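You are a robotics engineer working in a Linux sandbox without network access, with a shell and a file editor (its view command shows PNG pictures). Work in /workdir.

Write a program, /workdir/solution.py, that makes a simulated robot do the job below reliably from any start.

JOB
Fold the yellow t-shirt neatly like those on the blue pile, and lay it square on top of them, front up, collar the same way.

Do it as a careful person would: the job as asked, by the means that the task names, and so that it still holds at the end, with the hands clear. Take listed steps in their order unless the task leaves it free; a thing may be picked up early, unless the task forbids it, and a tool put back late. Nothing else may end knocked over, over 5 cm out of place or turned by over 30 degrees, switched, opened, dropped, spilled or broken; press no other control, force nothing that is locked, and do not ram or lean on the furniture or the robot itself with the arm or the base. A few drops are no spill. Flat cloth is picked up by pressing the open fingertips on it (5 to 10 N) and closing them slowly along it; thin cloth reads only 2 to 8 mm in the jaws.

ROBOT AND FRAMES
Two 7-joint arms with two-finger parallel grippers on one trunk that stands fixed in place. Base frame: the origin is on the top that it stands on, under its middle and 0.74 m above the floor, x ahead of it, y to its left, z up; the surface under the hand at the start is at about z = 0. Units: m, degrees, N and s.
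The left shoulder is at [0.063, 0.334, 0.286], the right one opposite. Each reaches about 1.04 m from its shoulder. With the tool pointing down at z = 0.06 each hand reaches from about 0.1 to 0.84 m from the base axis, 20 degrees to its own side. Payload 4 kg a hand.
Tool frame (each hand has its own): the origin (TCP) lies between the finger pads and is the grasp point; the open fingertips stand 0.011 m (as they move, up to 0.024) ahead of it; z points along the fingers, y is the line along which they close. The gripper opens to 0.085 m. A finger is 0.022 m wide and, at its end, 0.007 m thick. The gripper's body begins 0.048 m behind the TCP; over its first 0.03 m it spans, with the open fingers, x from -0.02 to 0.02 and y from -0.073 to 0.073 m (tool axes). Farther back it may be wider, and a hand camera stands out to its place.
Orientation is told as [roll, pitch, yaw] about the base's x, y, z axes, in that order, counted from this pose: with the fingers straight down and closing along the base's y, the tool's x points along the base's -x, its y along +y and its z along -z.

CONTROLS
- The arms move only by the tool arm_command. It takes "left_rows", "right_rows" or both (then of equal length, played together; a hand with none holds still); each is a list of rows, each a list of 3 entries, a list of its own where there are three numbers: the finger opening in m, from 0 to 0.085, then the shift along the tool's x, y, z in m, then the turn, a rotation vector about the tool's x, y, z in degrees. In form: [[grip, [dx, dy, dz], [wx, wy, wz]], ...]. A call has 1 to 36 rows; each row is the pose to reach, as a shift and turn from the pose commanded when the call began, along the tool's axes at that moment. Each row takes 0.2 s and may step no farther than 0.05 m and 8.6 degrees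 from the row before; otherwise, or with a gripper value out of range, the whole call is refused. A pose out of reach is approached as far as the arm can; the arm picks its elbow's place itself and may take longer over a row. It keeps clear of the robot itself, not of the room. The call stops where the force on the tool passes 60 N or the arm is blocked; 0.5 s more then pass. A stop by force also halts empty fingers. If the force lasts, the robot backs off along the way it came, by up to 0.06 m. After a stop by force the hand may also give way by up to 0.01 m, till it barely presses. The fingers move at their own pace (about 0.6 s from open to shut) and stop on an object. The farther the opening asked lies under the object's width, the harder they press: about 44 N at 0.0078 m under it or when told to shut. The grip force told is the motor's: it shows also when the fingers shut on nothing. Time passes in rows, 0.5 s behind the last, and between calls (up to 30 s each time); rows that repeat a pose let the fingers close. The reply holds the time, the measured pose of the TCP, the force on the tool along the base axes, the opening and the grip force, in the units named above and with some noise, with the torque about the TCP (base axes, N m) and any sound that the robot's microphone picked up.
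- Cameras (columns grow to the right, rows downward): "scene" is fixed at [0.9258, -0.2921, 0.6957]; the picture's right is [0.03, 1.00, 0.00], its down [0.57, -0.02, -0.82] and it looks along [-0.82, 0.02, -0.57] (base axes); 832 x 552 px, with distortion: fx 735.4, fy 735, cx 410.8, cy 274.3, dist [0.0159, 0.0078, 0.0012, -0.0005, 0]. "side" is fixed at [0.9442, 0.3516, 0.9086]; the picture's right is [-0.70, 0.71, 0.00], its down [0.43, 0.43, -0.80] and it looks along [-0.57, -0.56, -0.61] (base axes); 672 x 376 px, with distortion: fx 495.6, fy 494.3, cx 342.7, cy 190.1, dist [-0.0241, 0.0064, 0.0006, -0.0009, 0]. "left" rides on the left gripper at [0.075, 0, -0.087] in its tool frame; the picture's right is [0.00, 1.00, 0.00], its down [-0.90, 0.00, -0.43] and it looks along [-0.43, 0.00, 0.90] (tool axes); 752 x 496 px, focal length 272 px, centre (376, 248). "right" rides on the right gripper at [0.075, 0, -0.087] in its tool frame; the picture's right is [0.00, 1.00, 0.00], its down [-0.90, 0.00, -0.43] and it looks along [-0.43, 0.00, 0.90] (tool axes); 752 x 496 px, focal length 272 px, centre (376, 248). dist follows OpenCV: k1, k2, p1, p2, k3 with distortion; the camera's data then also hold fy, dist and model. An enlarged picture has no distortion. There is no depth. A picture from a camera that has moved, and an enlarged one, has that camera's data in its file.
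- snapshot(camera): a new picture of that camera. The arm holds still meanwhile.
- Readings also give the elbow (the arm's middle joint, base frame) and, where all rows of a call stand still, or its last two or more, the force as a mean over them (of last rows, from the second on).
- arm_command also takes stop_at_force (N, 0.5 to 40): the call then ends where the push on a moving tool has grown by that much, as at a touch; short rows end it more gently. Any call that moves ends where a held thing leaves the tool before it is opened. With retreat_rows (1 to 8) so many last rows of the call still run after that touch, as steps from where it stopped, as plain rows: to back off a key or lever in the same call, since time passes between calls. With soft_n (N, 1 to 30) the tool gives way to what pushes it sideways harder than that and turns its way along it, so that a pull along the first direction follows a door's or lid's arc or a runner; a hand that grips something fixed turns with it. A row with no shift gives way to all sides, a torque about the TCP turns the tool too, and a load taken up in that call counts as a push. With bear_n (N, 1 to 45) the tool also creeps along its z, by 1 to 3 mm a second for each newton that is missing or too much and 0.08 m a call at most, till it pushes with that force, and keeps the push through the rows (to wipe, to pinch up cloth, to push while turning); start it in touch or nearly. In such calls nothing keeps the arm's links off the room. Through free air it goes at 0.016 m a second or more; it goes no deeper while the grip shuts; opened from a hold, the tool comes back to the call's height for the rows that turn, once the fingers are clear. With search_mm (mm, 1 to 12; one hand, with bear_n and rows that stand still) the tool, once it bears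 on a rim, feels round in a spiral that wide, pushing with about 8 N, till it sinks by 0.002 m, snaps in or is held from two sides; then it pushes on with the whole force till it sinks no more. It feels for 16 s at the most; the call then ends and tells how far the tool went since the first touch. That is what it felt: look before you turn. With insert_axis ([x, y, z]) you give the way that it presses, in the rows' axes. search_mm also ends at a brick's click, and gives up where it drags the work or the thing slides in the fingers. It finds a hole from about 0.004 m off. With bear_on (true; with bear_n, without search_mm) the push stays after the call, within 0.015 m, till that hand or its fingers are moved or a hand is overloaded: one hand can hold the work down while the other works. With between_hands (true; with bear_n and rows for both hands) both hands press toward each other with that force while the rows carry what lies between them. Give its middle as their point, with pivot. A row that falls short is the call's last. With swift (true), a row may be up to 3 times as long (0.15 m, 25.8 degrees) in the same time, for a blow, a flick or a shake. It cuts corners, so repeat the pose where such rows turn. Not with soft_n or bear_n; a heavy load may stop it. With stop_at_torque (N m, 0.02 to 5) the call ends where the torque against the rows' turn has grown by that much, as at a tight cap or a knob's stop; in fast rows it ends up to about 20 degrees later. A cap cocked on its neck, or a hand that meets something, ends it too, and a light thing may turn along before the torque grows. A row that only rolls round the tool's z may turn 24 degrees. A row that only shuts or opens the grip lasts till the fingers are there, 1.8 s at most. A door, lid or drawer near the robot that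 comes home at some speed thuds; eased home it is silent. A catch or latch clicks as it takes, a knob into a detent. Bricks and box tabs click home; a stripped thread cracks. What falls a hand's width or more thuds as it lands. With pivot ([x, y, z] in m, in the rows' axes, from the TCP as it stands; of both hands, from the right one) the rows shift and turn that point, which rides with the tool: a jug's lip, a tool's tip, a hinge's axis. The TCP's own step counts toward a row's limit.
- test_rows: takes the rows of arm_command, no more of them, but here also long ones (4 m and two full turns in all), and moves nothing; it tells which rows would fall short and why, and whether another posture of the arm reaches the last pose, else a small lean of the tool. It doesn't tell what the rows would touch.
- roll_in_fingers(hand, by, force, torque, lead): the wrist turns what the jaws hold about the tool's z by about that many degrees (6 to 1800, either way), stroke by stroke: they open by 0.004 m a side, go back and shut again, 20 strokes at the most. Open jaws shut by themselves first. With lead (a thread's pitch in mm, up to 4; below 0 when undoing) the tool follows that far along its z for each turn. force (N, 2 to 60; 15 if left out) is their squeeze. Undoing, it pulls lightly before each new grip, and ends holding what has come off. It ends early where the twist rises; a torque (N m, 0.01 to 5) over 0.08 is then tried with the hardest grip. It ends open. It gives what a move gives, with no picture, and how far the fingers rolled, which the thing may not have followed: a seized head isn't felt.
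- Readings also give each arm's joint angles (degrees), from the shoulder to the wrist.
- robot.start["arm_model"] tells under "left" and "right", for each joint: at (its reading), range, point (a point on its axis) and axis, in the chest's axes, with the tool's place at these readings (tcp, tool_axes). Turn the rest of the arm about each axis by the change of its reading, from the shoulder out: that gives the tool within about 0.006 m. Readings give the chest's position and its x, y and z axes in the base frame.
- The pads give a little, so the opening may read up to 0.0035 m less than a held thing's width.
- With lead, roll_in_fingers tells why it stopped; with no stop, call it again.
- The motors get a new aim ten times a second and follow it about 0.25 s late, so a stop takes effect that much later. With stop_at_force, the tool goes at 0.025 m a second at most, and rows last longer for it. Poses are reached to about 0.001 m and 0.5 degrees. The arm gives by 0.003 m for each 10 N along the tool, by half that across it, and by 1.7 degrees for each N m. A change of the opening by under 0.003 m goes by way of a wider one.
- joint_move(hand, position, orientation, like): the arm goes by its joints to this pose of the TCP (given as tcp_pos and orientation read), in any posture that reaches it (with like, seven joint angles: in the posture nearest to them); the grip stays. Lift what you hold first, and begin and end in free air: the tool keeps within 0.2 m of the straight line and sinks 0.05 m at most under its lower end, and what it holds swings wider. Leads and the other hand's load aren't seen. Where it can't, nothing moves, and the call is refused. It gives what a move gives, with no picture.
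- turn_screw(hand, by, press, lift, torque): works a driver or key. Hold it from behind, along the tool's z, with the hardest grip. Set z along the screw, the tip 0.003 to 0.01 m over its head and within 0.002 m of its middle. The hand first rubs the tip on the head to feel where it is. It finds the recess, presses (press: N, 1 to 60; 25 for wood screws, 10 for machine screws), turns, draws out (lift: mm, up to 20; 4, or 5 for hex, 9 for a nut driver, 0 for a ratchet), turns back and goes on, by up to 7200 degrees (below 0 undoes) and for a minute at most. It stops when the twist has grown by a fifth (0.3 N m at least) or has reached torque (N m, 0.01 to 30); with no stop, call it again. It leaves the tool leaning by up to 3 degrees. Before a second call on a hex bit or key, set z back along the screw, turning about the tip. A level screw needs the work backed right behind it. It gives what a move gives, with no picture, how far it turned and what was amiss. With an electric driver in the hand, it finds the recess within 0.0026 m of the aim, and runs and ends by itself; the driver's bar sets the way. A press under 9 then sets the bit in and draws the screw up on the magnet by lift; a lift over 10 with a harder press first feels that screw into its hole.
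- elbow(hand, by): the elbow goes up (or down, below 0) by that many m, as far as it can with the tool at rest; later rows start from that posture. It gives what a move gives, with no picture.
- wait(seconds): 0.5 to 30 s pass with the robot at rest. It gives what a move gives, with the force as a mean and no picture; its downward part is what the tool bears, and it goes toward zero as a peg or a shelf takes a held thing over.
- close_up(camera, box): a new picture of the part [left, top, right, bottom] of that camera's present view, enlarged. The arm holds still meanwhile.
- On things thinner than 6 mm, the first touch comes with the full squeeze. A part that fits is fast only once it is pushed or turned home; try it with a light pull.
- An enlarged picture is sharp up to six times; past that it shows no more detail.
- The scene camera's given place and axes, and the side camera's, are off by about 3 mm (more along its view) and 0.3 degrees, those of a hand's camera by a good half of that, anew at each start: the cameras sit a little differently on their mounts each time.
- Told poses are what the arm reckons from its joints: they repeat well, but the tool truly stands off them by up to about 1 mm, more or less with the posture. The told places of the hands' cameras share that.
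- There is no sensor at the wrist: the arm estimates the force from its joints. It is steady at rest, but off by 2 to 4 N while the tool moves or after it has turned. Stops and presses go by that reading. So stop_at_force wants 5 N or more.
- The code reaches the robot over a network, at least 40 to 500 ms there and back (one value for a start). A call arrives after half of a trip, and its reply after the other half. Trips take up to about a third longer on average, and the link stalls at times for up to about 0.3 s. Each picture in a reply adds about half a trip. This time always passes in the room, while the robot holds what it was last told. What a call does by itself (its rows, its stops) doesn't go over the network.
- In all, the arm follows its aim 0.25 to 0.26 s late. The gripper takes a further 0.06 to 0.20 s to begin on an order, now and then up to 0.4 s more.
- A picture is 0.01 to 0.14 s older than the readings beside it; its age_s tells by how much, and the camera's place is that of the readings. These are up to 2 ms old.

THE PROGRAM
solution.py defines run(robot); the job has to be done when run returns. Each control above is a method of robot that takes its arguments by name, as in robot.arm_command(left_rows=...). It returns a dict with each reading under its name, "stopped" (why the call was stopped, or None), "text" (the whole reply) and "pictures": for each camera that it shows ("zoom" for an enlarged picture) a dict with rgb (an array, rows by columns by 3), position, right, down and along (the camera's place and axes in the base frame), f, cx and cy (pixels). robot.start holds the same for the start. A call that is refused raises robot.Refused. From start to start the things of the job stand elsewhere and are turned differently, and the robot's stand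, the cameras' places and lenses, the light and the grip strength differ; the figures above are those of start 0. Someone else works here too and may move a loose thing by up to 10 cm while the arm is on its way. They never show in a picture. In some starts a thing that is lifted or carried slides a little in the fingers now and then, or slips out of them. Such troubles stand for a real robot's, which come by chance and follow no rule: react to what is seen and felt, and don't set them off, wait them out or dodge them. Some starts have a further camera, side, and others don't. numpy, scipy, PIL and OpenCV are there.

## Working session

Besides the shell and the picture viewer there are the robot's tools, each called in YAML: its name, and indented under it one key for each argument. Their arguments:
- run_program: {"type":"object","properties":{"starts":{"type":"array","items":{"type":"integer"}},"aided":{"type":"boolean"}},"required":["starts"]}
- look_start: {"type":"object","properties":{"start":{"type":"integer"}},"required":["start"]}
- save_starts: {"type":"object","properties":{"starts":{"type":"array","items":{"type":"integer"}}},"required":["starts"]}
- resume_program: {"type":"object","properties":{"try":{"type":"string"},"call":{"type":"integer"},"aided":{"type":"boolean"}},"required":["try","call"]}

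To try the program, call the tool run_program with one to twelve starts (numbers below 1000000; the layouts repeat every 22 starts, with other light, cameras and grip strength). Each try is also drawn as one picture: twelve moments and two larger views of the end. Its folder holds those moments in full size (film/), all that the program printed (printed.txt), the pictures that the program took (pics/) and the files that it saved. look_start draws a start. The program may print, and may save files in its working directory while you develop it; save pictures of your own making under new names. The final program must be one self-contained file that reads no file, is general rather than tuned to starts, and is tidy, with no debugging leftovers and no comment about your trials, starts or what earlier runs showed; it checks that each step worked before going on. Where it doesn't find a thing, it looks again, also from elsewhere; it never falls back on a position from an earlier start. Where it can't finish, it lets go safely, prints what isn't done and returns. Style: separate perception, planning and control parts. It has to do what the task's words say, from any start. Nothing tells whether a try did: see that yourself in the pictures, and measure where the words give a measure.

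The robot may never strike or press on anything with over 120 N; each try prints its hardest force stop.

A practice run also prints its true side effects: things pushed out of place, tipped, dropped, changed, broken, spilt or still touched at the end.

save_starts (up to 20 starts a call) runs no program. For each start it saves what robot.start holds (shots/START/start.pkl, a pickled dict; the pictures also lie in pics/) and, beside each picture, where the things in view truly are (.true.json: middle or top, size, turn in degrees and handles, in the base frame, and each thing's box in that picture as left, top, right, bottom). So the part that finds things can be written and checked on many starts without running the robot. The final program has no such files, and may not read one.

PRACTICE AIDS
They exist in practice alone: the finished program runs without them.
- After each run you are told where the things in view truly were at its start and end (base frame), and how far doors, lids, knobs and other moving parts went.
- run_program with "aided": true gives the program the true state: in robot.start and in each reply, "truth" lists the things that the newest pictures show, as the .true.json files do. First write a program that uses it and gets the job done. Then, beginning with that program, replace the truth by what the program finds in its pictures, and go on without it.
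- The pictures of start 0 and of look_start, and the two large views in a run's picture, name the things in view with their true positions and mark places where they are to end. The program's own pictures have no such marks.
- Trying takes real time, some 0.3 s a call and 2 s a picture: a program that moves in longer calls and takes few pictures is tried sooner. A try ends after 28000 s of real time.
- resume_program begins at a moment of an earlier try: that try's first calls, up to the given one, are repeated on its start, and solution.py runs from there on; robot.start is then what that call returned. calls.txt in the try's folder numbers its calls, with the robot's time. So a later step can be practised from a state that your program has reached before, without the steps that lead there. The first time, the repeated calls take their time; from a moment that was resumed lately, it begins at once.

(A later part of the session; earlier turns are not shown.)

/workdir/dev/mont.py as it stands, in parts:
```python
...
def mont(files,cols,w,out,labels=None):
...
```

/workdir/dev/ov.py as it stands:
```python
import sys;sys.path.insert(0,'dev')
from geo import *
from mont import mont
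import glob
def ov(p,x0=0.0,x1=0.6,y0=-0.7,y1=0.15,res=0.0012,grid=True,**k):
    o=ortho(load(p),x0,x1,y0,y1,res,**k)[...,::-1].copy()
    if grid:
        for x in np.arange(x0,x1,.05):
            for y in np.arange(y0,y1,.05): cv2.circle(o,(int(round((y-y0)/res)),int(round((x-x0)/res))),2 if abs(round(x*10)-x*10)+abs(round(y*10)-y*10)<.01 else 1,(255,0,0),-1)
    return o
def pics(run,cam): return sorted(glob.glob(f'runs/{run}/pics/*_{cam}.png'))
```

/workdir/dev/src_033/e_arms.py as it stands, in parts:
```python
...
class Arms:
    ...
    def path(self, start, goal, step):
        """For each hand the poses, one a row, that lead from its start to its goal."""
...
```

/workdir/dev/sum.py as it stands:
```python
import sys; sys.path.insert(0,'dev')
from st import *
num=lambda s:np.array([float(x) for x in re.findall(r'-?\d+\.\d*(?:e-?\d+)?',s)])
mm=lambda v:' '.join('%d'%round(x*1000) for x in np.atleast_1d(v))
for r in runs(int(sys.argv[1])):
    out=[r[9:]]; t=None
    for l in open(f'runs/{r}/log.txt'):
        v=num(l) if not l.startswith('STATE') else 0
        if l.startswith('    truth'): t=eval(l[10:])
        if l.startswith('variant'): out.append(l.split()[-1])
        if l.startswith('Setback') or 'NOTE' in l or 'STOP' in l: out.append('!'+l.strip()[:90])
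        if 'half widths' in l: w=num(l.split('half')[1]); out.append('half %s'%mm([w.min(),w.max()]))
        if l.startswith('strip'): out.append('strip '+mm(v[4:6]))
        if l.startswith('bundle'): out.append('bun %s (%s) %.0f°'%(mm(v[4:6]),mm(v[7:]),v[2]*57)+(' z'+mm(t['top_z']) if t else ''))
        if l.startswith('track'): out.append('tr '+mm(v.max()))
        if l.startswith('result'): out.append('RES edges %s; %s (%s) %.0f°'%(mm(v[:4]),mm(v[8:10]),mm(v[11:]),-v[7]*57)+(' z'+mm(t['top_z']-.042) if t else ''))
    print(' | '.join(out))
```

```bash
cd /workdir; grep -o "own_corners.*lies" runs/034_start189/log.txt; grep "^    r" runs/034_start189/log.txt | cut -c1-30 | tr -d '\n'; python3 dev/sum.py 34; cat > dev/t.py <<'E'
import sys; sys.path.insert(0,'dev')
from st import *
fs=sorted(glob.glob(f'runs/{sys.argv[1]}_start189/pics/*side.png'))[-7:]
mont([cv2.resize(cv2.imread(f)[150:376,200:460],None,fx=2,fy=2,interpolation=cv2.INTER_CUBIC) for f in fs],4,380,'dev/m.png')
E
python3 dev/t.py 034
```

```text
own_corners': [[0.352, -0.505, 0.011], [0.307, -0.516, 0.013], [0.358, -0.199, 0.007], [0.3, -0.164, 0.027]], 'lies
own_corners': [[0.352, -0.505, 0.011], [0.307, -0.516, 0.013], [0.358, -0.199, 0.007], [0.3, -0.164, 0.027]], 'lies
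own_corners': [[0.348, -0.468, 0.011], [0.304, -0.477, 0.013], [0.355, -0.158, 0.013], [0.302, -0.134, 0.055]], 'lies
own_corners': [[0.342, -0.253, 0.01], [0.297, -0.262, 0.013], [0.35, 0.012, 0.096], [0.367, -0.03, 0.071]], 'lies
own_corners': [[0.342, -0.253, 0.01], [0.297, -0.262, 0.013], [0.345, -0.067, 0.078], [0.425, -0.084, 0.051]], 'lies
own_corners': [[0.342, -0.253, 0.01], [0.296, -0.261, 0.015], [0.346, -0.126, 0.061], [0.429, -0.153, 0.031]], 'lies
own_corners': [[0.342, -0.253, 0.011], [0.295, -0.261, 0.015], [0.345, -0.161, 0.034], [0.432, -0.157, 0.006]], 'lies
own_corners': [[0.345, -0.258, 0.01], [0.301, -0.268, 0.011], [0.343, -0.178, 0.025], [0.431, -0.157, 0.001]], 'lies
own_corners': [[0.342, -0.258, 0.011], [0.301, -0.269, 0.007], [0.341, -0.181, 0.025], [0.43, -0.158, 0.002]], 'lies
own_corners': [[0.342, -0.257, 0.011], [0.302, -0.268, 0.007], [0.341, -0.18, 0.025], [0.43, -0.158, 0.002]], 'lies
    r [ 0.367 -0.489  0.15 ] y    r [ 0.34  -0.306  0.33 ] y    r [ 0.392 -0.105  0.127] y    r [ 0.393 -0.106  0.028] y    r [ 0.392 -0.105  0.041] y    r [ 0.397 -0.096  0.093] y    r [0.395 0.033 0.203] yaw     r [ 0.398 -0.068  0.198] y    r [ 0.399 -0.142  0.178] y    r [ 0.4   -0.199  0.139] y    r [ 0.4   -0.24   0.088] y    r [ 0.402 -0.256  0.054] y    r [ 0.403 -0.286  0.114] y    r [ 0.403 -0.286  0.174] y    r [ 0.34  -0.188  0.28 ] y189 | ((0.043,(0.078,0.05),{'trace':'side'}),None) | strip 425 175 | bun 219 184 (16 1 20 3) 4° z38
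```

View /workdir/dev/m.png

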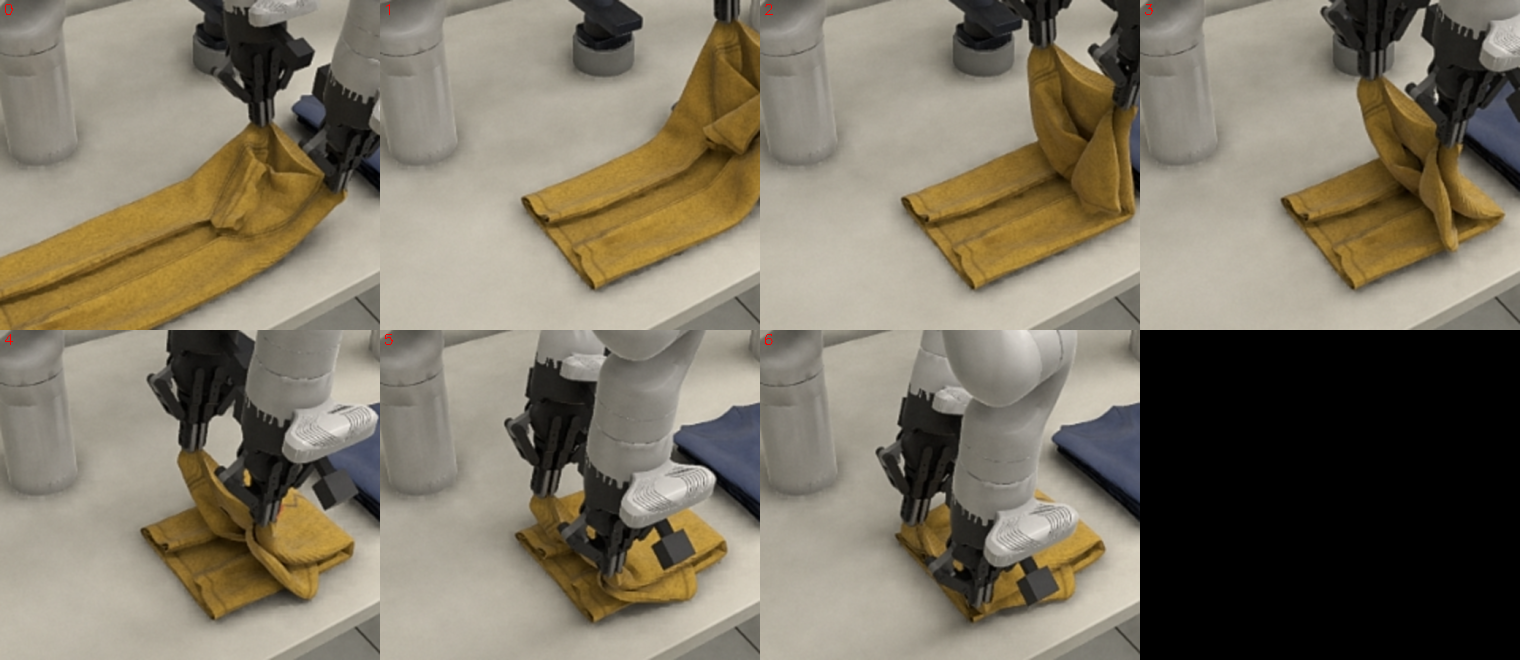

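```bash
cd /workdir && EXP=exp python3 build.py resume 033_start189 fold_in_half "(0.043,(0.078,0.05),dict(trace='side',dx=[0,0,-.015,-.035,-.035,-.012,0]))"
```

```text
['45 96.5 s arm_command', '46 99.1 s arm_command'] 99.1
1354 lines
```

resume_program:
  try: "033_start189"
  call: 46
  aided: true

```text
start 189: the program ran to its end; ended at 129 s after 24 calls; force stops 0; side effects: none; picture: runs/035_start189/film.png
truly, at the start (base frame, m): yellow t-shirt middle [0.317, -0.266, 0.035], its own corners (two of the hem, then the upper outer ends) [[0.357, -0.243, 0.003], [0.316, -0.253, 0.001], [0.245, -0.219, 0.001], [0.376, -0.352, 0.001]], the middle of its top edge [0.274, -0.301, 0.007], 21% lying open; folded blue t-shirt middle [0.289, 0.075, 0.031], turned 91.0 degrees; folded blue t-shirt middle [0.29, 0.083, 0.01], turned 89.0 degrees
truly, at the end (base frame, m): yellow t-shirt middle [0.328, -0.18, 0.015], its own corners (two of the hem, then the upper outer ends) [[0.355, -0.254, 0.009], [0.315, -0.264, 0.007], [0.343, -0.18, 0.024], [0.286, -0.191, 0.009]], the middle of its top edge [0.325, -0.297, 0.002], 27% lying open; folded blue t-shirt middle [0.289, 0.075, 0.031], turned 91.0 degrees; folded blue t-shirt middle [0.29, 0.083, 0.01], turned 89.0 degrees
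Done: the shirt lies folded on the pile.
```

```bash
cd /workdir && EXP=exp python3 build.py resume 033_start189 fold_in_half "(0.043,(0.078,0.05),dict(trace='side',dh=[0,-.05,-.07,-.065,-.045,-.015,0]))"
```

```text
['45 96.5 s arm_command', '46 99.1 s arm_command'] 99.1
1354 lines
```

resume_program:
  try: "033_start189"
  call: 46
  aided: true

```text
start 189: the program ran to its end; ended at 126 s after 24 calls; force stops 0; side effects: none; picture: runs/036_start189/film.png
truly, at the start (base frame, m): yellow t-shirt middle [0.317, -0.266, 0.035], its own corners (two of the hem, then the upper outer ends) [[0.357, -0.243, 0.003], [0.316, -0.253, 0.001], [0.245, -0.219, 0.001], [0.376, -0.352, 0.001]], the middle of its top edge [0.274, -0.301, 0.007], 21% lying open; folded blue t-shirt middle [0.289, 0.075, 0.031], turned 91.0 degrees; folded blue t-shirt middle [0.29, 0.083, 0.01], turned 89.0 degrees
truly, at the end (base frame, m): yellow t-shirt middle [0.329, -0.2, 0.014], its own corners (two of the hem, then the upper outer ends) [[0.351, -0.31, 0.009], [0.307, -0.319, 0.012], [0.37, -0.182, 0.026], [0.286, -0.194, 0.009]], the middle of its top edge [0.327, -0.294, 0.009], 26% lying open; folded blue t-shirt middle [0.289, 0.075, 0.031], turned 91.0 degrees; folded blue t-shirt middle [0.29, 0.083, 0.01], turned 89.0 degrees
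Done: the shirt lies folded on the pile.
```

```bash
cd /workdir; for n in 035 036; do grep -o "own_corners.*lies" runs/${n}_start189/log.txt | tail -7; python3 dev/sum.py $n; done; cat > dev/t.py <<'E'
import sys; sys.path.insert(0,'dev')
from st import *
ims=[]
for n in sys.argv[1:]:
    fs=sorted(glob.glob(f'runs/{n}_start189/pics/*side.png'))[-6:-1]
    ims+=[cv2.resize(cv2.imread(f)[150:376,220:480],None,fx=2,fy=2,interpolation=cv2.INTER_CUBIC) for f in fs]+[ov(sorted(glob.glob(f'runs/{n}_start189/pics/*right.png'))[-1],.2,.46,-.33,-.03,res=.001,z=.016,grid=False)]
mont(ims,6,255,'dev/m.png')
E
python3 dev/t.py 035 036
```

```text
own_corners': [[0.353, -0.253, 0.01], [0.308, -0.262, 0.013], [0.36, 0.011, 0.096], [0.284, -0.027, 0.118]], 'lies
own_corners': [[0.353, -0.253, 0.01], [0.308, -0.262, 0.013], [0.348, -0.074, 0.073], [0.295, -0.123, 0.075]], 'lies
own_corners': [[0.353, -0.253, 0.01], [0.308, -0.262, 0.014], [0.332, -0.137, 0.056], [0.281, -0.177, 0.041]], 'lies
own_corners': [[0.353, -0.253, 0.01], [0.308, -0.262, 0.014], [0.333, -0.168, 0.034], [0.283, -0.186, 0.012]], 'lies
own_corners': [[0.354, -0.254, 0.01], [0.31, -0.263, 0.012], [0.341, -0.177, 0.024], [0.284, -0.188, 0.008]], 'lies
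own_corners': [[0.356, -0.254, 0.009], [0.315, -0.264, 0.007], [0.344, -0.18, 0.024], [0.287, -0.191, 0.009]], 'lies
own_corners': [[0.355, -0.254, 0.009], [0.315, -0.264, 0.007], [0.343, -0.18, 0.024], [0.286, -0.191, 0.009]], 'lies
189 | ((0.043,(0.078,0.05),{'trace':'side','dx':[0,0,-0.015,-0.035,-0.035,-0.012,0]}),None) | strip 425 175 | bun 219 184 (16 1 1 1) 3° z44
own_corners': [[0.349, -0.296, 0.011], [0.304, -0.304, 0.013], [0.357, -0.006, 0.055], [0.279, -0.032, 0.082]], 'lies
own_corners': [[0.349, -0.296, 0.011], [0.304, -0.304, 0.013], [0.365, -0.045, 0.039], [0.291, -0.088, 0.014]], 'lies
own_corners': [[0.349, -0.296, 0.011], [0.304, -0.304, 0.014], [0.368, -0.107, 0.03], [0.284, -0.137, 0.009]], 'lies
own_corners': [[0.349, -0.296, 0.01], [0.304, -0.304, 0.014], [0.369, -0.143, 0.029], [0.283, -0.162, 0.009]], 'lies
own_corners': [[0.351, -0.307, 0.01], [0.305, -0.315, 0.015], [0.369, -0.176, 0.028], [0.286, -0.188, 0.009]], 'lies
own_corners': [[0.352, -0.31, 0.01], [0.305, -0.319, 0.016], [0.37, -0.183, 0.026], [0.286, -0.194, 0.009]], 'lies
own_corners': [[0.351, -0.31, 0.009], [0.307, -0.319, 0.012], [0.37, -0.182, 0.026], [0.286, -0.194, 0.009]], 'lies
189 | ((0.043,(0.078,0.05),{'trace':'side','dh':[0,-0.05,-0.07,-0.065,-0.045,-0.015,0]}),None) | strip 425 175 | bun 216 176 (2 0 2 4) 3° z44
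```

View /workdir/dev/m.png

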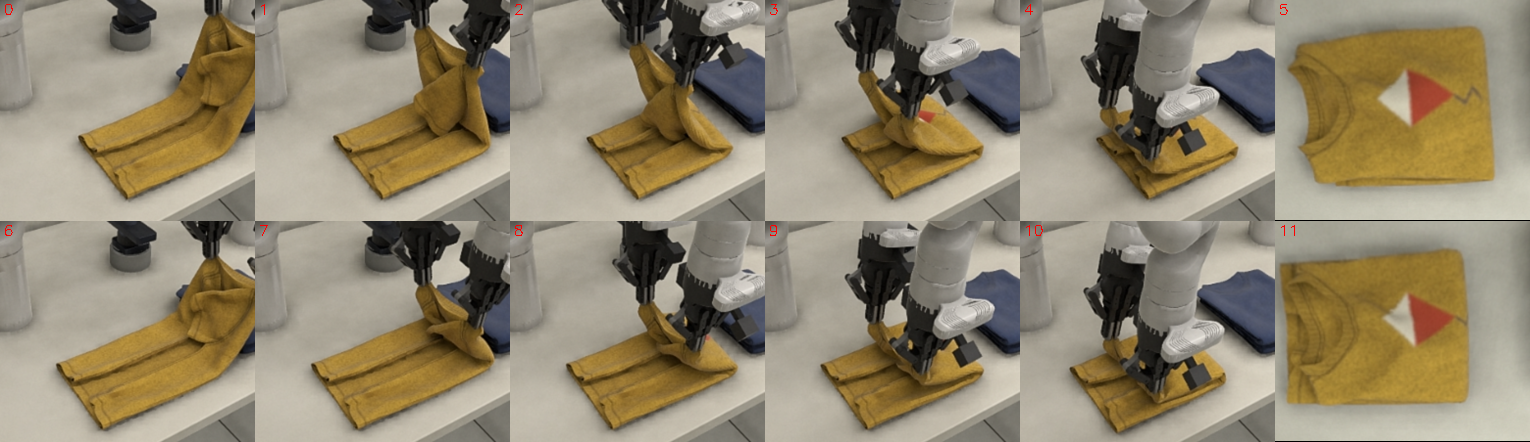

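```bash
cd /workdir && ls . src dev && cat build.py && wc -l src/*
```

```text
.:
build.py
dev
log.txt
pics
runs
shots
solution.py
src
start0

dev:
base.py
brief.sh
bun.py
chk.py
cuffs.py
e1.py
e2.py
e3.py
e4.py
ed.py
exp.py
far.py
fin.py
fin2.py
final_026.py
flare.py
geo.py
m.png
m2.png
mock.py
mont.py
one.py
ov.py
pat.py
pinch.py
regrip.py
seq.py
sh.py
side.py
src_008
src_011
src_012
src_013
src_014
src_019
src_024
src_025
src_033
st.py
strip.py
sum.py
t.py
t2.py
tr.py
v.sh
x.py

src:
a_head.py
b_see.py
c_kin.py
d_plan.py
e_arms.py
f_job.py
import sys,glob,re,pickle
s=''.join(open(f).read() for f in sorted(glob.glob('/workdir/src/*.py')))
if 'final' in sys.argv: s=''.join(l for l in s.splitlines(True) if not l.rstrip().endswith('# dev'))
if 'resume' in sys.argv:
    run,step=sys.argv[2:4]; step,_,k=step.partition(':')
    L=open(f'/workdir/runs/{run}/log.txt').read()
    st=eval(re.findall(rf'===== {step}\nSTATE (.*)',L)[int(k or -1)])
    n=int(re.findall(r'start(\d+)',run)[0])
    p=pickle.load(open(f'/workdir/shots/{n if n<40 else n%22}/start.pkl','rb'))
    st['start']={k:p[k] for k in('arm_model','chest position')}
    if len(sys.argv)>4: st['variant']=eval(sys.argv[4])
    s=s.replace('RESUME = None',f'RESUME = {st!r}')
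    print([l.strip()[:50] for l in open(f'/workdir/runs/{run}/calls.txt') if abs(float(l.split()[1])-st['clock'])<3.5],st['clock'])
if 'manual' in sys.argv:
    n,step,E,Yp,ex=sys.argv[2:7]; n=int(n); E=float(E)
    p=pickle.load(open(f'/workdir/shots/{n%22}/start.pkl','rb'))
    st=dict(step=step,edge=E,pile=[[E-.176,float(Yp)],[-1.,-.02],.229,.187,.042],expected=eval(ex),start={k:p[k] for k in('arm_model','chest position')})
    if len(sys.argv)>7: st['variant']=eval(sys.argv[7])
    s=s.replace('RESUME = None',f'RESUME = {st!r}')
import os
if os.environ.get('EXP'): s+=open('/workdir/dev/'+os.environ['EXP']+'.py').read()
open('/workdir/solution.py','w').write(s); compile(s,'s','exec'); print(len(s.splitlines()),'lines')
   75 src/a_head.py
  417 src/b_see.py
  126 src/c_kin.py
  242 src/d_plan.py
  129 src/e_arms.py
  345 src/f_job.py
 1334 total
```

```bash
cd /workdir && cat src/a_head.py src/b_see.py
```

```text
"""Fold the yellow t-shirt like those on the blue pile and lay it on top of them."""
from contextlib import suppress
from dataclasses import dataclass, replace
import time, pickle, traceback  # dev

import cv2
import numpy as np
from numpy.linalg import norm
from scipy import ndimage
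from scipy.spatial.transform import Rotation

LEFT, RIGHT = HANDS = ("left", "right")

# The cut of the shirt in m, across from its middle line and up from its hem.
HALF_BODY = 0.16
ARMPIT_UP = 0.245
SLEEVE_TIP = (0.245, 0.335)
COLLAR_POINT = (0.047, 0.427)
CUFF = 0.096
LENGTH = 0.41
T0 = time.time(); np.set_printoptions(precision=3, suppress=True, legacy='1.25')  # dev
STAGE = [""]  # dev
RESUME = None  # dev
GIVE_UP = 200  # dev
FAULT = None  # dev
def log(*a):  # dev
    with open("log.txt", "a") as f: print(*[np.round(x, 4) if isinstance(x, (np.ndarray, float)) else x for x in a], file=f)  # dev


# ---------------------------------------------------------------------------
# Geometry
# ---------------------------------------------------------------------------

def unit(angle):
    return np.array([np.cos(np.radians(angle)), np.sin(np.radians(angle))])


def heading(vector):
    return np.degrees(np.arctan2(vector[1], vector[0]))


def normal(vector):
    """The vector turned a quarter to the left."""
    return np.array([-vector[1], vector[0]])


def direction(vector):
    return vector / max(norm(vector), 1e-9)


def at(xy, z):
    return np.array([xy[0], xy[1], z], float)


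def nearest_turn(angle, to, period=360.0):
    return to + (angle - to + period / 2) % period - period / 2


def angle_between(a, b):
    return np.degrees(np.arccos(np.clip((np.trace(a.T @ b) - 1) / 2, -1, 1)))


def fit_line(points):
    """A point on the line through the points, its direction along them, and their scatter."""
    fit = cv2.fitLine(np.float32(points * 1000), cv2.DIST_HUBER, 0, 0.01, 0.001).ravel().astype(float)
    way, point = fit[:2], fit[2:] / 1000
    if way @ (points[-1] - points[0]) < 0:
        way = -way
    return point, way, np.sqrt(np.mean(((points - point) @ normal(way)) ** 2))


def crossing(point_a, way_a, point_b, way_b):
    return point_a + way_a * ((point_b - point_a) @ normal(way_b)) / (way_a @ normal(way_b))


# ---------------------------------------------------------------------------
# Perception: pictures and the map of the table
# ---------------------------------------------------------------------------

CELL = 0.002
MAP_ORIGIN = np.array([-0.06, -1.0])
MAP_SHAPE = (440, 850)
CLOTH_LEVEL = 0.004
OPEN_FINGERS = np.array([[0, 496], [0, 440], [90, 365], [165, 355], [245, 274], [507, 274], [587, 355],
                         [662, 365], [752, 440], [752, 496]])
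SHUT_FINGERS = np.array([[60, 496], [290, 345], [333, 335], [345, 262], [407, 262], [419, 335], [462, 345], [692, 496]])


def project(picture, points):
    """Pixels of base-frame points in a hand camera's picture."""
    offset = points - picture["position"]
    depth = np.maximum(offset @ picture["along"], 1e-3)
    return np.stack([picture["f"] * (offset @ picture["right"]) / depth + picture["cx"] - 0.5,
                     picture["f"] * (offset @ picture["down"]) / depth + picture["cy"] - 0.5], -1)


def unproject(picture, pixels, z):
    """Where the rays of these pixels meet the level z."""
    slopes = (pixels + 0.5 - [picture["cx"], picture["cy"]]) / picture["f"]
    rays = slopes @ np.array([picture["right"], picture["down"]]) + picture["along"]
    eye = np.asarray(picture["position"])
    return eye[:2] + rays[:, :2] * ((z - eye[2]) / np.minimum(rays[:, 2:], -1e-3))


def map_points(z):
    rows, columns = np.indices(MAP_SHAPE, np.float32)
    return np.dstack([MAP_ORIGIN[0] + CELL * rows, MAP_ORIGIN[1] + CELL * columns, np.full(MAP_SHAPE, z)])


def clear_of_fingers(picture):
    fingers = SHUT_FINGERS if picture.get("shut") else OPEN_FINGERS
    return cv2.fillPoly(np.ones(picture["rgb"].shape[:2], np.uint8), [fingers], 0)


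def balanced(picture):
    """The picture's colours relative to the pale table and floor."""
    rgb = cv2.GaussianBlur(np.float32(picture["rgb"]), (0, 0), 0.7) + 4
    sample = rgb[::4, ::4].reshape(-1, 3)
    pale = sample[(sample.min(1) > 0.62 * sample.max(1)) & (sample.min(1) > 70)]
    return rgb / (np.median(pale, axis=0) if len(pale) > 100 else 180)


def yellowness(rgb):
    return (rgb[..., 0] - rgb[..., 2]) / (rgb[..., 0] + 0.1)


def blueness(rgb):
    return (rgb[..., 2] - np.maximum(rgb[..., 0], rgb[..., 1])) / (rgb[..., 2] + 0.03)


def largest_patch(mask):
    """The largest connected part of a mask with its holes filled, and that part's border."""
    mask = cv2.morphologyEx(np.uint8(mask), cv2.MORPH_OPEN, np.ones((3, 3), np.uint8))
    borders = cv2.findContours(mask, cv2.RETR_EXTERNAL, cv2.CHAIN_APPROX_NONE)[0]
    if not borders:
        return mask > 0, np.zeros((0, 2), int)
    border = max(borders, key=cv2.contourArea)
    return cv2.drawContours(np.zeros_like(mask), [border], 0, 1, -1) > 0, border[:, 0]


class TopView:
    """A hand camera's picture redrawn as a map of one level: rows run along x, columns along y."""

    def __init__(self, picture, level=CLOTH_LEVEL):
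        self.level = level
        pixels = np.float32(project(picture, map_points(level)))
        self.seen = cv2.remap(clear_of_fingers(picture), pixels, None, cv2.INTER_NEAREST) > 0
        self.rgb = cv2.remap(np.float32(balanced(picture)), pixels, None, cv2.INTER_LINEAR,
                             borderMode=cv2.BORDER_REPLICATE)
        self.yellow = self.seen & (yellowness(self.rgb) > 0.33)
        self.red = self.yellow & (self.rgb[..., 1] < 0.5 * self.rgb[..., 0])


def sample(image, points):
    """Values of a map at base-frame points."""
    cells = (np.asarray(points) - MAP_ORIGIN) / CELL
    return ndimage.map_coordinates(image, np.moveaxis(cells, -1, 0), output=np.float32, order=1)


def patch_points(origin, way_a, span_a, way_b, span_b, pitch=0.004):
    a, b = np.meshgrid(np.arange(*span_a, pitch), np.arange(*span_b, pitch), indexing="ij")
    return origin + a[..., None] * way_a + b[..., None] * way_b


def find_table_edge(picture):
    """The x of the table's front edge: the nearest long break in its plain top. None if there is none."""
    view = TopView(picture, 0.0)
    plain = view.seen & (view.rgb.min(2) > 0.45) & (np.abs(yellowness(view.rgb)) < 0.2)
    plain = ndimage.binary_erosion(ndimage.binary_closing(plain, iterations=3), iterations=6)
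    smooth = cv2.blur(np.log(view.rgb), (25, 2))
    change = np.abs(np.roll(smooth, -2, 0) - np.roll(smooth, 1, 0)).max(2)
    width = plain.sum(1)
    share = ((change > 0.022) & plain).sum(1) / np.maximum(width, 120)
    strength = (np.minimum(change, 0.2) * plain).sum(1) / np.maximum(width, 120)
    x = MAP_ORIGIN[0] + CELL * np.arange(MAP_SHAPE[0])
    rows = np.flatnonzero((share > 0.35) & (x > 0.3))
    if not len(rows):
        return None
    return x[rows[0] + np.argmax(strength[rows[0]:rows[0] + 4])]


# ---------------------------------------------------------------------------
# Perception: the shirt
# ---------------------------------------------------------------------------

@dataclass
class Side:
    """One side of the shirt lying flat: its hem corner and the ways to the collar and off the cloth."""
    corner: np.ndarray
    up: np.ndarray
    out: np.ndarray

    def point(self, across, up):
        return self.corner + (across - HALF_BODY) * self.out + up * self.up

    def coordinates(self, points):
        return (points - self.corner) @ self.out + HALF_BODY, (points - self.corner) @ self.up


@dataclass
class Cuff:
    """The end of a sleeve: its outer corner, the way along it from there, and the way off the cloth."""
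    tip: np.ndarray
    along: np.ndarray
    out: np.ndarray
    score: float


class Cloth:
    """The shirt's silhouette in a top view. Its outline runs anticlockwise, a point for each cell."""

    def __init__(self, view, table_edge):
        self.view = view
        on_table = MAP_ORIGIN[0] + CELL * np.arange(MAP_SHAPE[0]) < table_edge + 0.06
        self.mask, border = largest_patch(view.yellow & on_table[:, None])
        self.area = self.mask.sum() * CELL ** 2
        self.found = self.area > 0.004
        if not self.found:
            return
        self.centre = MAP_ORIGIN + CELL * np.argwhere(self.mask).mean(0)
        self.whole = (ndimage.binary_dilation(self.mask, iterations=2) & ~view.seen).sum() < 15
        self.motif = MAP_ORIGIN + CELL * np.argwhere(view.red & self.mask)
        self.front_shows = len(self.motif) * CELL ** 2 > 3e-4
        points = MAP_ORIGIN + CELL * ndimage.gaussian_filter1d(border[:, ::-1] * 1.0, 1.0, axis=0, mode="wrap")
        if cv2.contourArea(np.float32(points), True) < 0:
            points = points[::-1]
        run = np.r_[0, np.cumsum(norm(np.diff(points, axis=0), axis=1))]
        self.outline = np.column_stack([np.interp(np.arange(0, run[-1], CELL), run, part) for part in points.T])

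    def stretch(self, index, start, end):
        """The outline from start to end, both counted in m from the point with this index."""
        steps = np.arange(round(start / CELL), round(end / CELL), 1 if end > start else -1)
        return self.outline[(index + steps) % len(self.outline)]

    def bends(self, leg):
        """How sharply the outline turns at each point, in degrees; corners count up, notches down."""
        count = round(leg / CELL)
        before = self.outline - np.roll(self.outline, count, 0)
        after = np.roll(self.outline, -count, 0) - self.outline
        return nearest_turn(heading(after.T) - heading(before.T), 0)

    def corners(self, leg, least):
        bends = self.bends(leg)
        peaks = bends == ndimage.maximum_filter1d(bends, 2 * round(leg / CELL) + 1, mode="wrap")
        in_view = sample(ndimage.minimum_filter(self.view.seen, 9), self.outline) > 0.5
        return np.flatnonzero(peaks & (bends > least) & in_view)

    def cover(self, origin, way_a, span_a, way_b, span_b):
        """The share of a rectangle that the cloth covers."""
        return sample(self.mask, patch_points(origin, way_a, span_a, way_b, span_b)).mean()

    def rim(self, start, way):
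        """Where the cloth ends on the way from a point inside it."""
        points = start + np.arange(0, 0.5, 0.001)[:, None] * way
        return points[np.argmax(sample(self.mask, points) < 0.5)]

    def unmoved_at(self, point, view):
        """Whether a newer view shows the cloth round this point where it was."""
        points = patch_points(point, unit(0), (-0.05, 0.05), unit(90), (-0.05, 0.05))
        both = np.minimum(sample(self.view.seen, points), sample(view.seen, points)) > 0.5
        changed = np.abs(sample(self.view.yellow, points) - sample(view.yellow, points)) > 0.5
        log("    changed", float((changed & both).sum() / max(both.sum(), 1)), "seen", float(both.mean()))  # dev
        return (changed & both).sum() <= 0.2 * both.sum()


def stitch_contrast(cloth, start, end, out):
    """How clearly a dark line of stitches runs just inside this edge of the cloth."""
    points = patch_points(start, -out, (0.002, 0.028), direction(end - start), (0.012, norm(end - start) - 0.012), 0.001)
    shade = np.log(sample(cloth.view.rgb[..., 0], points))
    dips = np.minimum(shade[:-8], shade[8:]) - shade[4:-4]
    return np.median(ndimage.maximum_filter1d(ndimage.uniform_filter1d(dips, 12, axis=1), 3, axis=0), axis=1).max()


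def find_cuffs(cloth):
    """Sleeve ends on the outline, the clearest first: short hemmed edges between two corners."""
    corners, bends = cloth.corners(0.016, 45), cloth.bends(0.016)
    cuffs = []
    for first, second in zip(corners, np.roll(corners, -1)):
        a, b = cloth.outline[first], cloth.outline[second]
        run = (second - first) % len(cloth.outline) * CELL
        if not 0.7 * CUFF < norm(b - a) < 1.25 * CUFF or run > 1.2 * norm(b - a):
            continue
        _, way, scatter = fit_line(cloth.stretch(first, 0.008, run - 0.008))
        out = -normal(way)
        score = (min(stitch_contrast(cloth, a, b, out), 0.1) / 0.1 - scatter / 0.005
                 - abs(norm(b - a) - CUFF) / 0.05 - max(0, 75 - min(bends[first], bends[second])) / 40)
        # A sleeve's upper edge is longer than its lower one, so the tip is the corner farther from a notch.
        notches = np.flatnonzero(bends < -30)
        before = ((first - notches) % len(bends)).min(initial=len(bends))
        after = ((notches - second) % len(bends)).min(initial=len(bends))
        cuffs.append(Cuff(a, way, out, score) if before + 0.02 / CELL > after else Cuff(b, -way, out, score))
    return sorted(cuffs, key=lambda cuff: -cuff.score)


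def find_far_cuff(cloth, held):
    """The far sleeve's end of a shirt that has been drawn out by its other sleeve, with its collar to the left.

    A sleeve that has rolled up shows no cuff; it is then taken for the far end's corner on the collar's side.
    """
    pull = direction(cloth.centre - held)
    far = (cloth.outline @ pull).max() - 0.07
    end = cloth.outline[cloth.outline @ pull > far]
    corner = end[np.argmax(end @ (pull + 0.8 * normal(pull)))]
    for cuff in find_cuffs(cloth):
        likely = norm(cuff.tip - corner) < 0.03 and cuff.out @ pull > 0.4
        if cuff.tip @ pull > far - 0.03 and cuff.score > (-0.7 if likely else 0.1):
            return cuff
    return Cuff(corner + 0.006 * normal(pull), -normal(pull), pull, -np.inf)


def find_hem(cloth, out):
    """The two corners of a hem that lies straight and faces about this way, anticlockwise, or None."""
    corners = cloth.corners(0.04, 55)
    for first, second in zip(corners, np.roll(corners, -1)):
        run = (second - first) % len(cloth.outline) * CELL
        if abs(run - 2 * HALF_BODY) > 0.07:
            continue
        _, way, scatter = fit_line(cloth.stretch(first, 0.015, run - 0.015))
        if scatter < 0.012 and -normal(way) @ out > 0.6:
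            return [Side(sharp_corner(cloth, first), normal(way), -way), Side(sharp_corner(cloth, second), normal(way), way)]
    return None


def sharp_corner(cloth, index):
    """Where the two edges that meet near this point of the outline would cross."""
    before, after = fit_line(cloth.stretch(index, -0.012, -0.06)), fit_line(cloth.stretch(index, 0.012, 0.06))
    return crossing(*before[:2], *after[:2]) if abs(before[1] @ after[1]) < 0.7 else cloth.outline[index]


def find_side(cloth, up):
    """The side that runs from a hem corner about this way with the cloth to its left, or None."""
    sides = []
    for index in cloth.corners(0.03, 55):
        hem_point, hem_way, _ = fit_line(cloth.stretch(index, -0.012, -0.045))
        point, way, scatter = fit_line(cloth.stretch(index, 0.02, 0.13))
        if scatter < 0.004 and way @ up > 0.85 and abs(way @ hem_way) < 0.5:
            sides.append(Side(crossing(point, way, hem_point, hem_way), way, -normal(way)))
    return min(sides, key=lambda side: side.corner @ up, default=None)


def true_to_collar(cloth, side):
    """The side turned so that it fits the collar's point, and how much of its length is lost in creases."""
    across, up = side.coordinates(cloth.outline)
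    point = cloth.outline[np.argmax(np.where(np.abs(across - COLLAR_POINT[0] - 0.02) < 0.065, up, -np.inf))]
    seen, flat = point - side.corner, side.point(*COLLAR_POINT) - side.corner
    way = unit(heading(side.up) + heading(seen) - heading(flat))
    return Side(side.corner, way, -normal(way)), norm(flat) - norm(seen)


def find_sleeve(cloth, side):
    """The end of the sleeve on this side, or None if the sleeve does not lie spread out."""
    across, up = side.coordinates(cloth.outline)
    tip = cloth.outline[np.argmax(np.where((up > 0.2) & (up < 0.42), across + 0.2 * up, -np.inf))]
    if side.coordinates(tip)[0] < HALF_BODY + 0.04:
        return None
    for cuff in find_cuffs(cloth):
        if norm(cuff.tip - tip) < 0.03:
            return cuff
    return Cuff(tip, direction(-side.out - 1.7 * side.up), direction(1.7 * side.out - side.up), -np.inf)


# ---------------------------------------------------------------------------
# Perception: folded shirts
# ---------------------------------------------------------------------------

FACE_DROP, RIM_DROP = 0.007, 0.014  # How far a folded shirt's chest and its rounded rim lie under its top.
COLLAR_RISE = 0.012
SIZE_TOLERANCE, STICK_OUT = 0.025, 0.015


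@dataclass
class Box:
    """A folded shirt or a pile of them; up points to the collar."""
    centre: np.ndarray
    up: np.ndarray
    length: float
    width: float
    height: float = 0.0

    def point(self, up, left):
        return self.centre + up * self.up + left * normal(self.up)

    def corners(self):
        return np.array([self.point(a * self.length / 2, b * self.width / 2)
                         for a, b in ((1, 1), (1, -1), (-1, -1), (-1, 1))])

    def beyond(self, points):
        """How far the points reach past the upper, lower, left and right edge."""
        ways = np.array([self.up, -self.up, normal(self.up), -normal(self.up)])
        return ((points - self.centre) @ ways.T).max(0) - np.repeat([self.length, self.width], 2) / 2


def pile_border(picture):
    """The pixels round the blue pile, or None unless all of it shows."""
    inner = ndimage.binary_erosion(clear_of_fingers(picture), iterations=2)
    blue = ndimage.binary_erosion(blueness(balanced(picture)) > 0.17)
    best, best_area = None, 0.02
    for border in cv2.findContours(np.uint8(ndimage.binary_dilation(blue, iterations=3)),
                                   cv2.RETR_EXTERNAL, cv2.CHAIN_APPROX_NONE)[0]:
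        pixels = border[:, 0]
        ground = np.float32(unproject(picture, pixels, 0.0))
        area = cv2.contourArea(ground)
        if (best_area < area < 0.15 and area > 0.75 * np.prod(cv2.minAreaRect(ground)[1])
                and inner[pixels[:, 1], pixels[:, 0]].all()):
            best, best_area = pixels, area
    return best


def bounding_box(points, up):
    """The rectangle round the points whose up is nearest to the given way."""
    angle = cv2.minAreaRect(np.float32(points * 1000))[2]
    up = unit(nearest_turn(angle, heading(up), 90))
    axes = np.array([up, normal(up)])
    low, high = (points @ axes.T).min(0), (points @ axes.T).max(0)
    return Box((low + high) / 2 @ axes, up, *(high - low))


def fitted_box(cloth, up):
    """The rectangle that the cloth's edges follow, leaving out what sticks out."""
    box = bounding_box(cloth.outline, up)
    shares = np.linspace(-0.4, 0.4, 17)
    for _ in range(2):
        left = normal(box.up)
        sides = [np.array([cloth.rim(box.point(share * box.length, 0), way) for share in shares]) for way in (left, -left)]
        ends = [np.array([cloth.rim(box.point(0, share * box.width), way) for share in shares]) for way in (box.up, -box.up)]
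        up = direction(fit_line(sides[0])[1] + fit_line(sides[1])[1])
        top, bottom = np.median(ends @ up, axis=1)
        high, low = np.median(sides @ normal(up), axis=1)
        box = Box((top + bottom) / 2 * up + (high + low) / 2 * normal(up), up, top - bottom, high - low)
    return box


def collar_notch(points, box):
    """How far the outline falls back between the collar's two points at the box's upper end."""
    up, left = (points - box.centre) @ box.up, (points - box.centre) @ normal(box.up)

    def reach(low, high):
        return up[(left > low) & (left < high)].max(initial=0.0)

    return (reach(0.03, 0.075) + reach(-0.075, -0.03)) / 2 - reach(-0.012, 0.012)


def find_pile(picture, height):
    """The top of the pile in a picture taken from about above it, or None."""
    border = pile_border(picture)
    if border is None:
        return None
    points = unproject(picture, border, height - RIM_DROP)
    box = max((bounding_box(points, unit(angle)) for angle in (0, 90, 180, 270)),
              key=lambda option: (option.length > option.width, collar_notch(points, option)))
    return replace(box, height=height)


def surface_level(pictures, centre):
    """The level at which the weave round this point looks alike in two pictures from different places."""
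    patch = patch_points(centre, unit(0), (-0.07, 0.07), unit(90), (-0.06, 0.06), 0.001)
    shades = [np.log(np.float32(picture["rgb"]).sum(2) + 10) for picture in pictures]

    def likeness(level):
        points = np.dstack([patch, np.full(patch.shape[:2], level)])
        views = [cv2.remap(shade, np.float32(project(picture, points)), None, cv2.INTER_LINEAR)
                 for shade, picture in zip(shades, pictures)]
        weaves = [(cv2.GaussianBlur(view, (0, 0), 1.2) - cv2.GaussianBlur(view, (0, 0), 4)).ravel() for view in views]
        return np.corrcoef(*weaves)[0, 1]

    return max(np.arange(0.01, 0.12, 0.001), key=likeness)


def track_pile(picture, pile):
    """Where a mostly hidden pile is now: it has gone as far as its blue shows outside its former place."""
    view = TopView(picture, pile.height - RIM_DROP)
    blue = ndimage.binary_opening(view.seen & (blueness(view.rgb) > 0.17), iterations=3)
    points = MAP_ORIGIN + CELL * np.argwhere(blue)
    points = points[norm(points - pile.centre, axis=1) < 0.26]
    if not len(points):
        return pile
    beyond = pile.beyond(points)
    log("track", beyond)  # dev
    up, down, left, right = beyond * (beyond > 0.022)
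    return replace(pile, centre=pile.point(up - down, left - right))


def folding_fault(cloth, box, pile, slack=0.0):
    """What keeps the shirt with this box, collar up, from being folded like those on the pile, or None."""
    beyond = box.beyond(cloth.outline)
    if not cloth.front_shows or abs((cloth.motif.mean(0) - box.centre) @ normal(box.up)) > SIZE_TOLERANCE + slack:
        return "its front does not show in the middle"
    if max(abs(box.length + beyond[0] - pile.length), abs(box.width - pile.width)) > SIZE_TOLERANCE + slack:
        return "it is not the size of the others"
    if (beyond - [COLLAR_RISE, 0, 0, 0]).max() > STICK_OUT + slack:
        return "a part of it sticks out"
    return None
```

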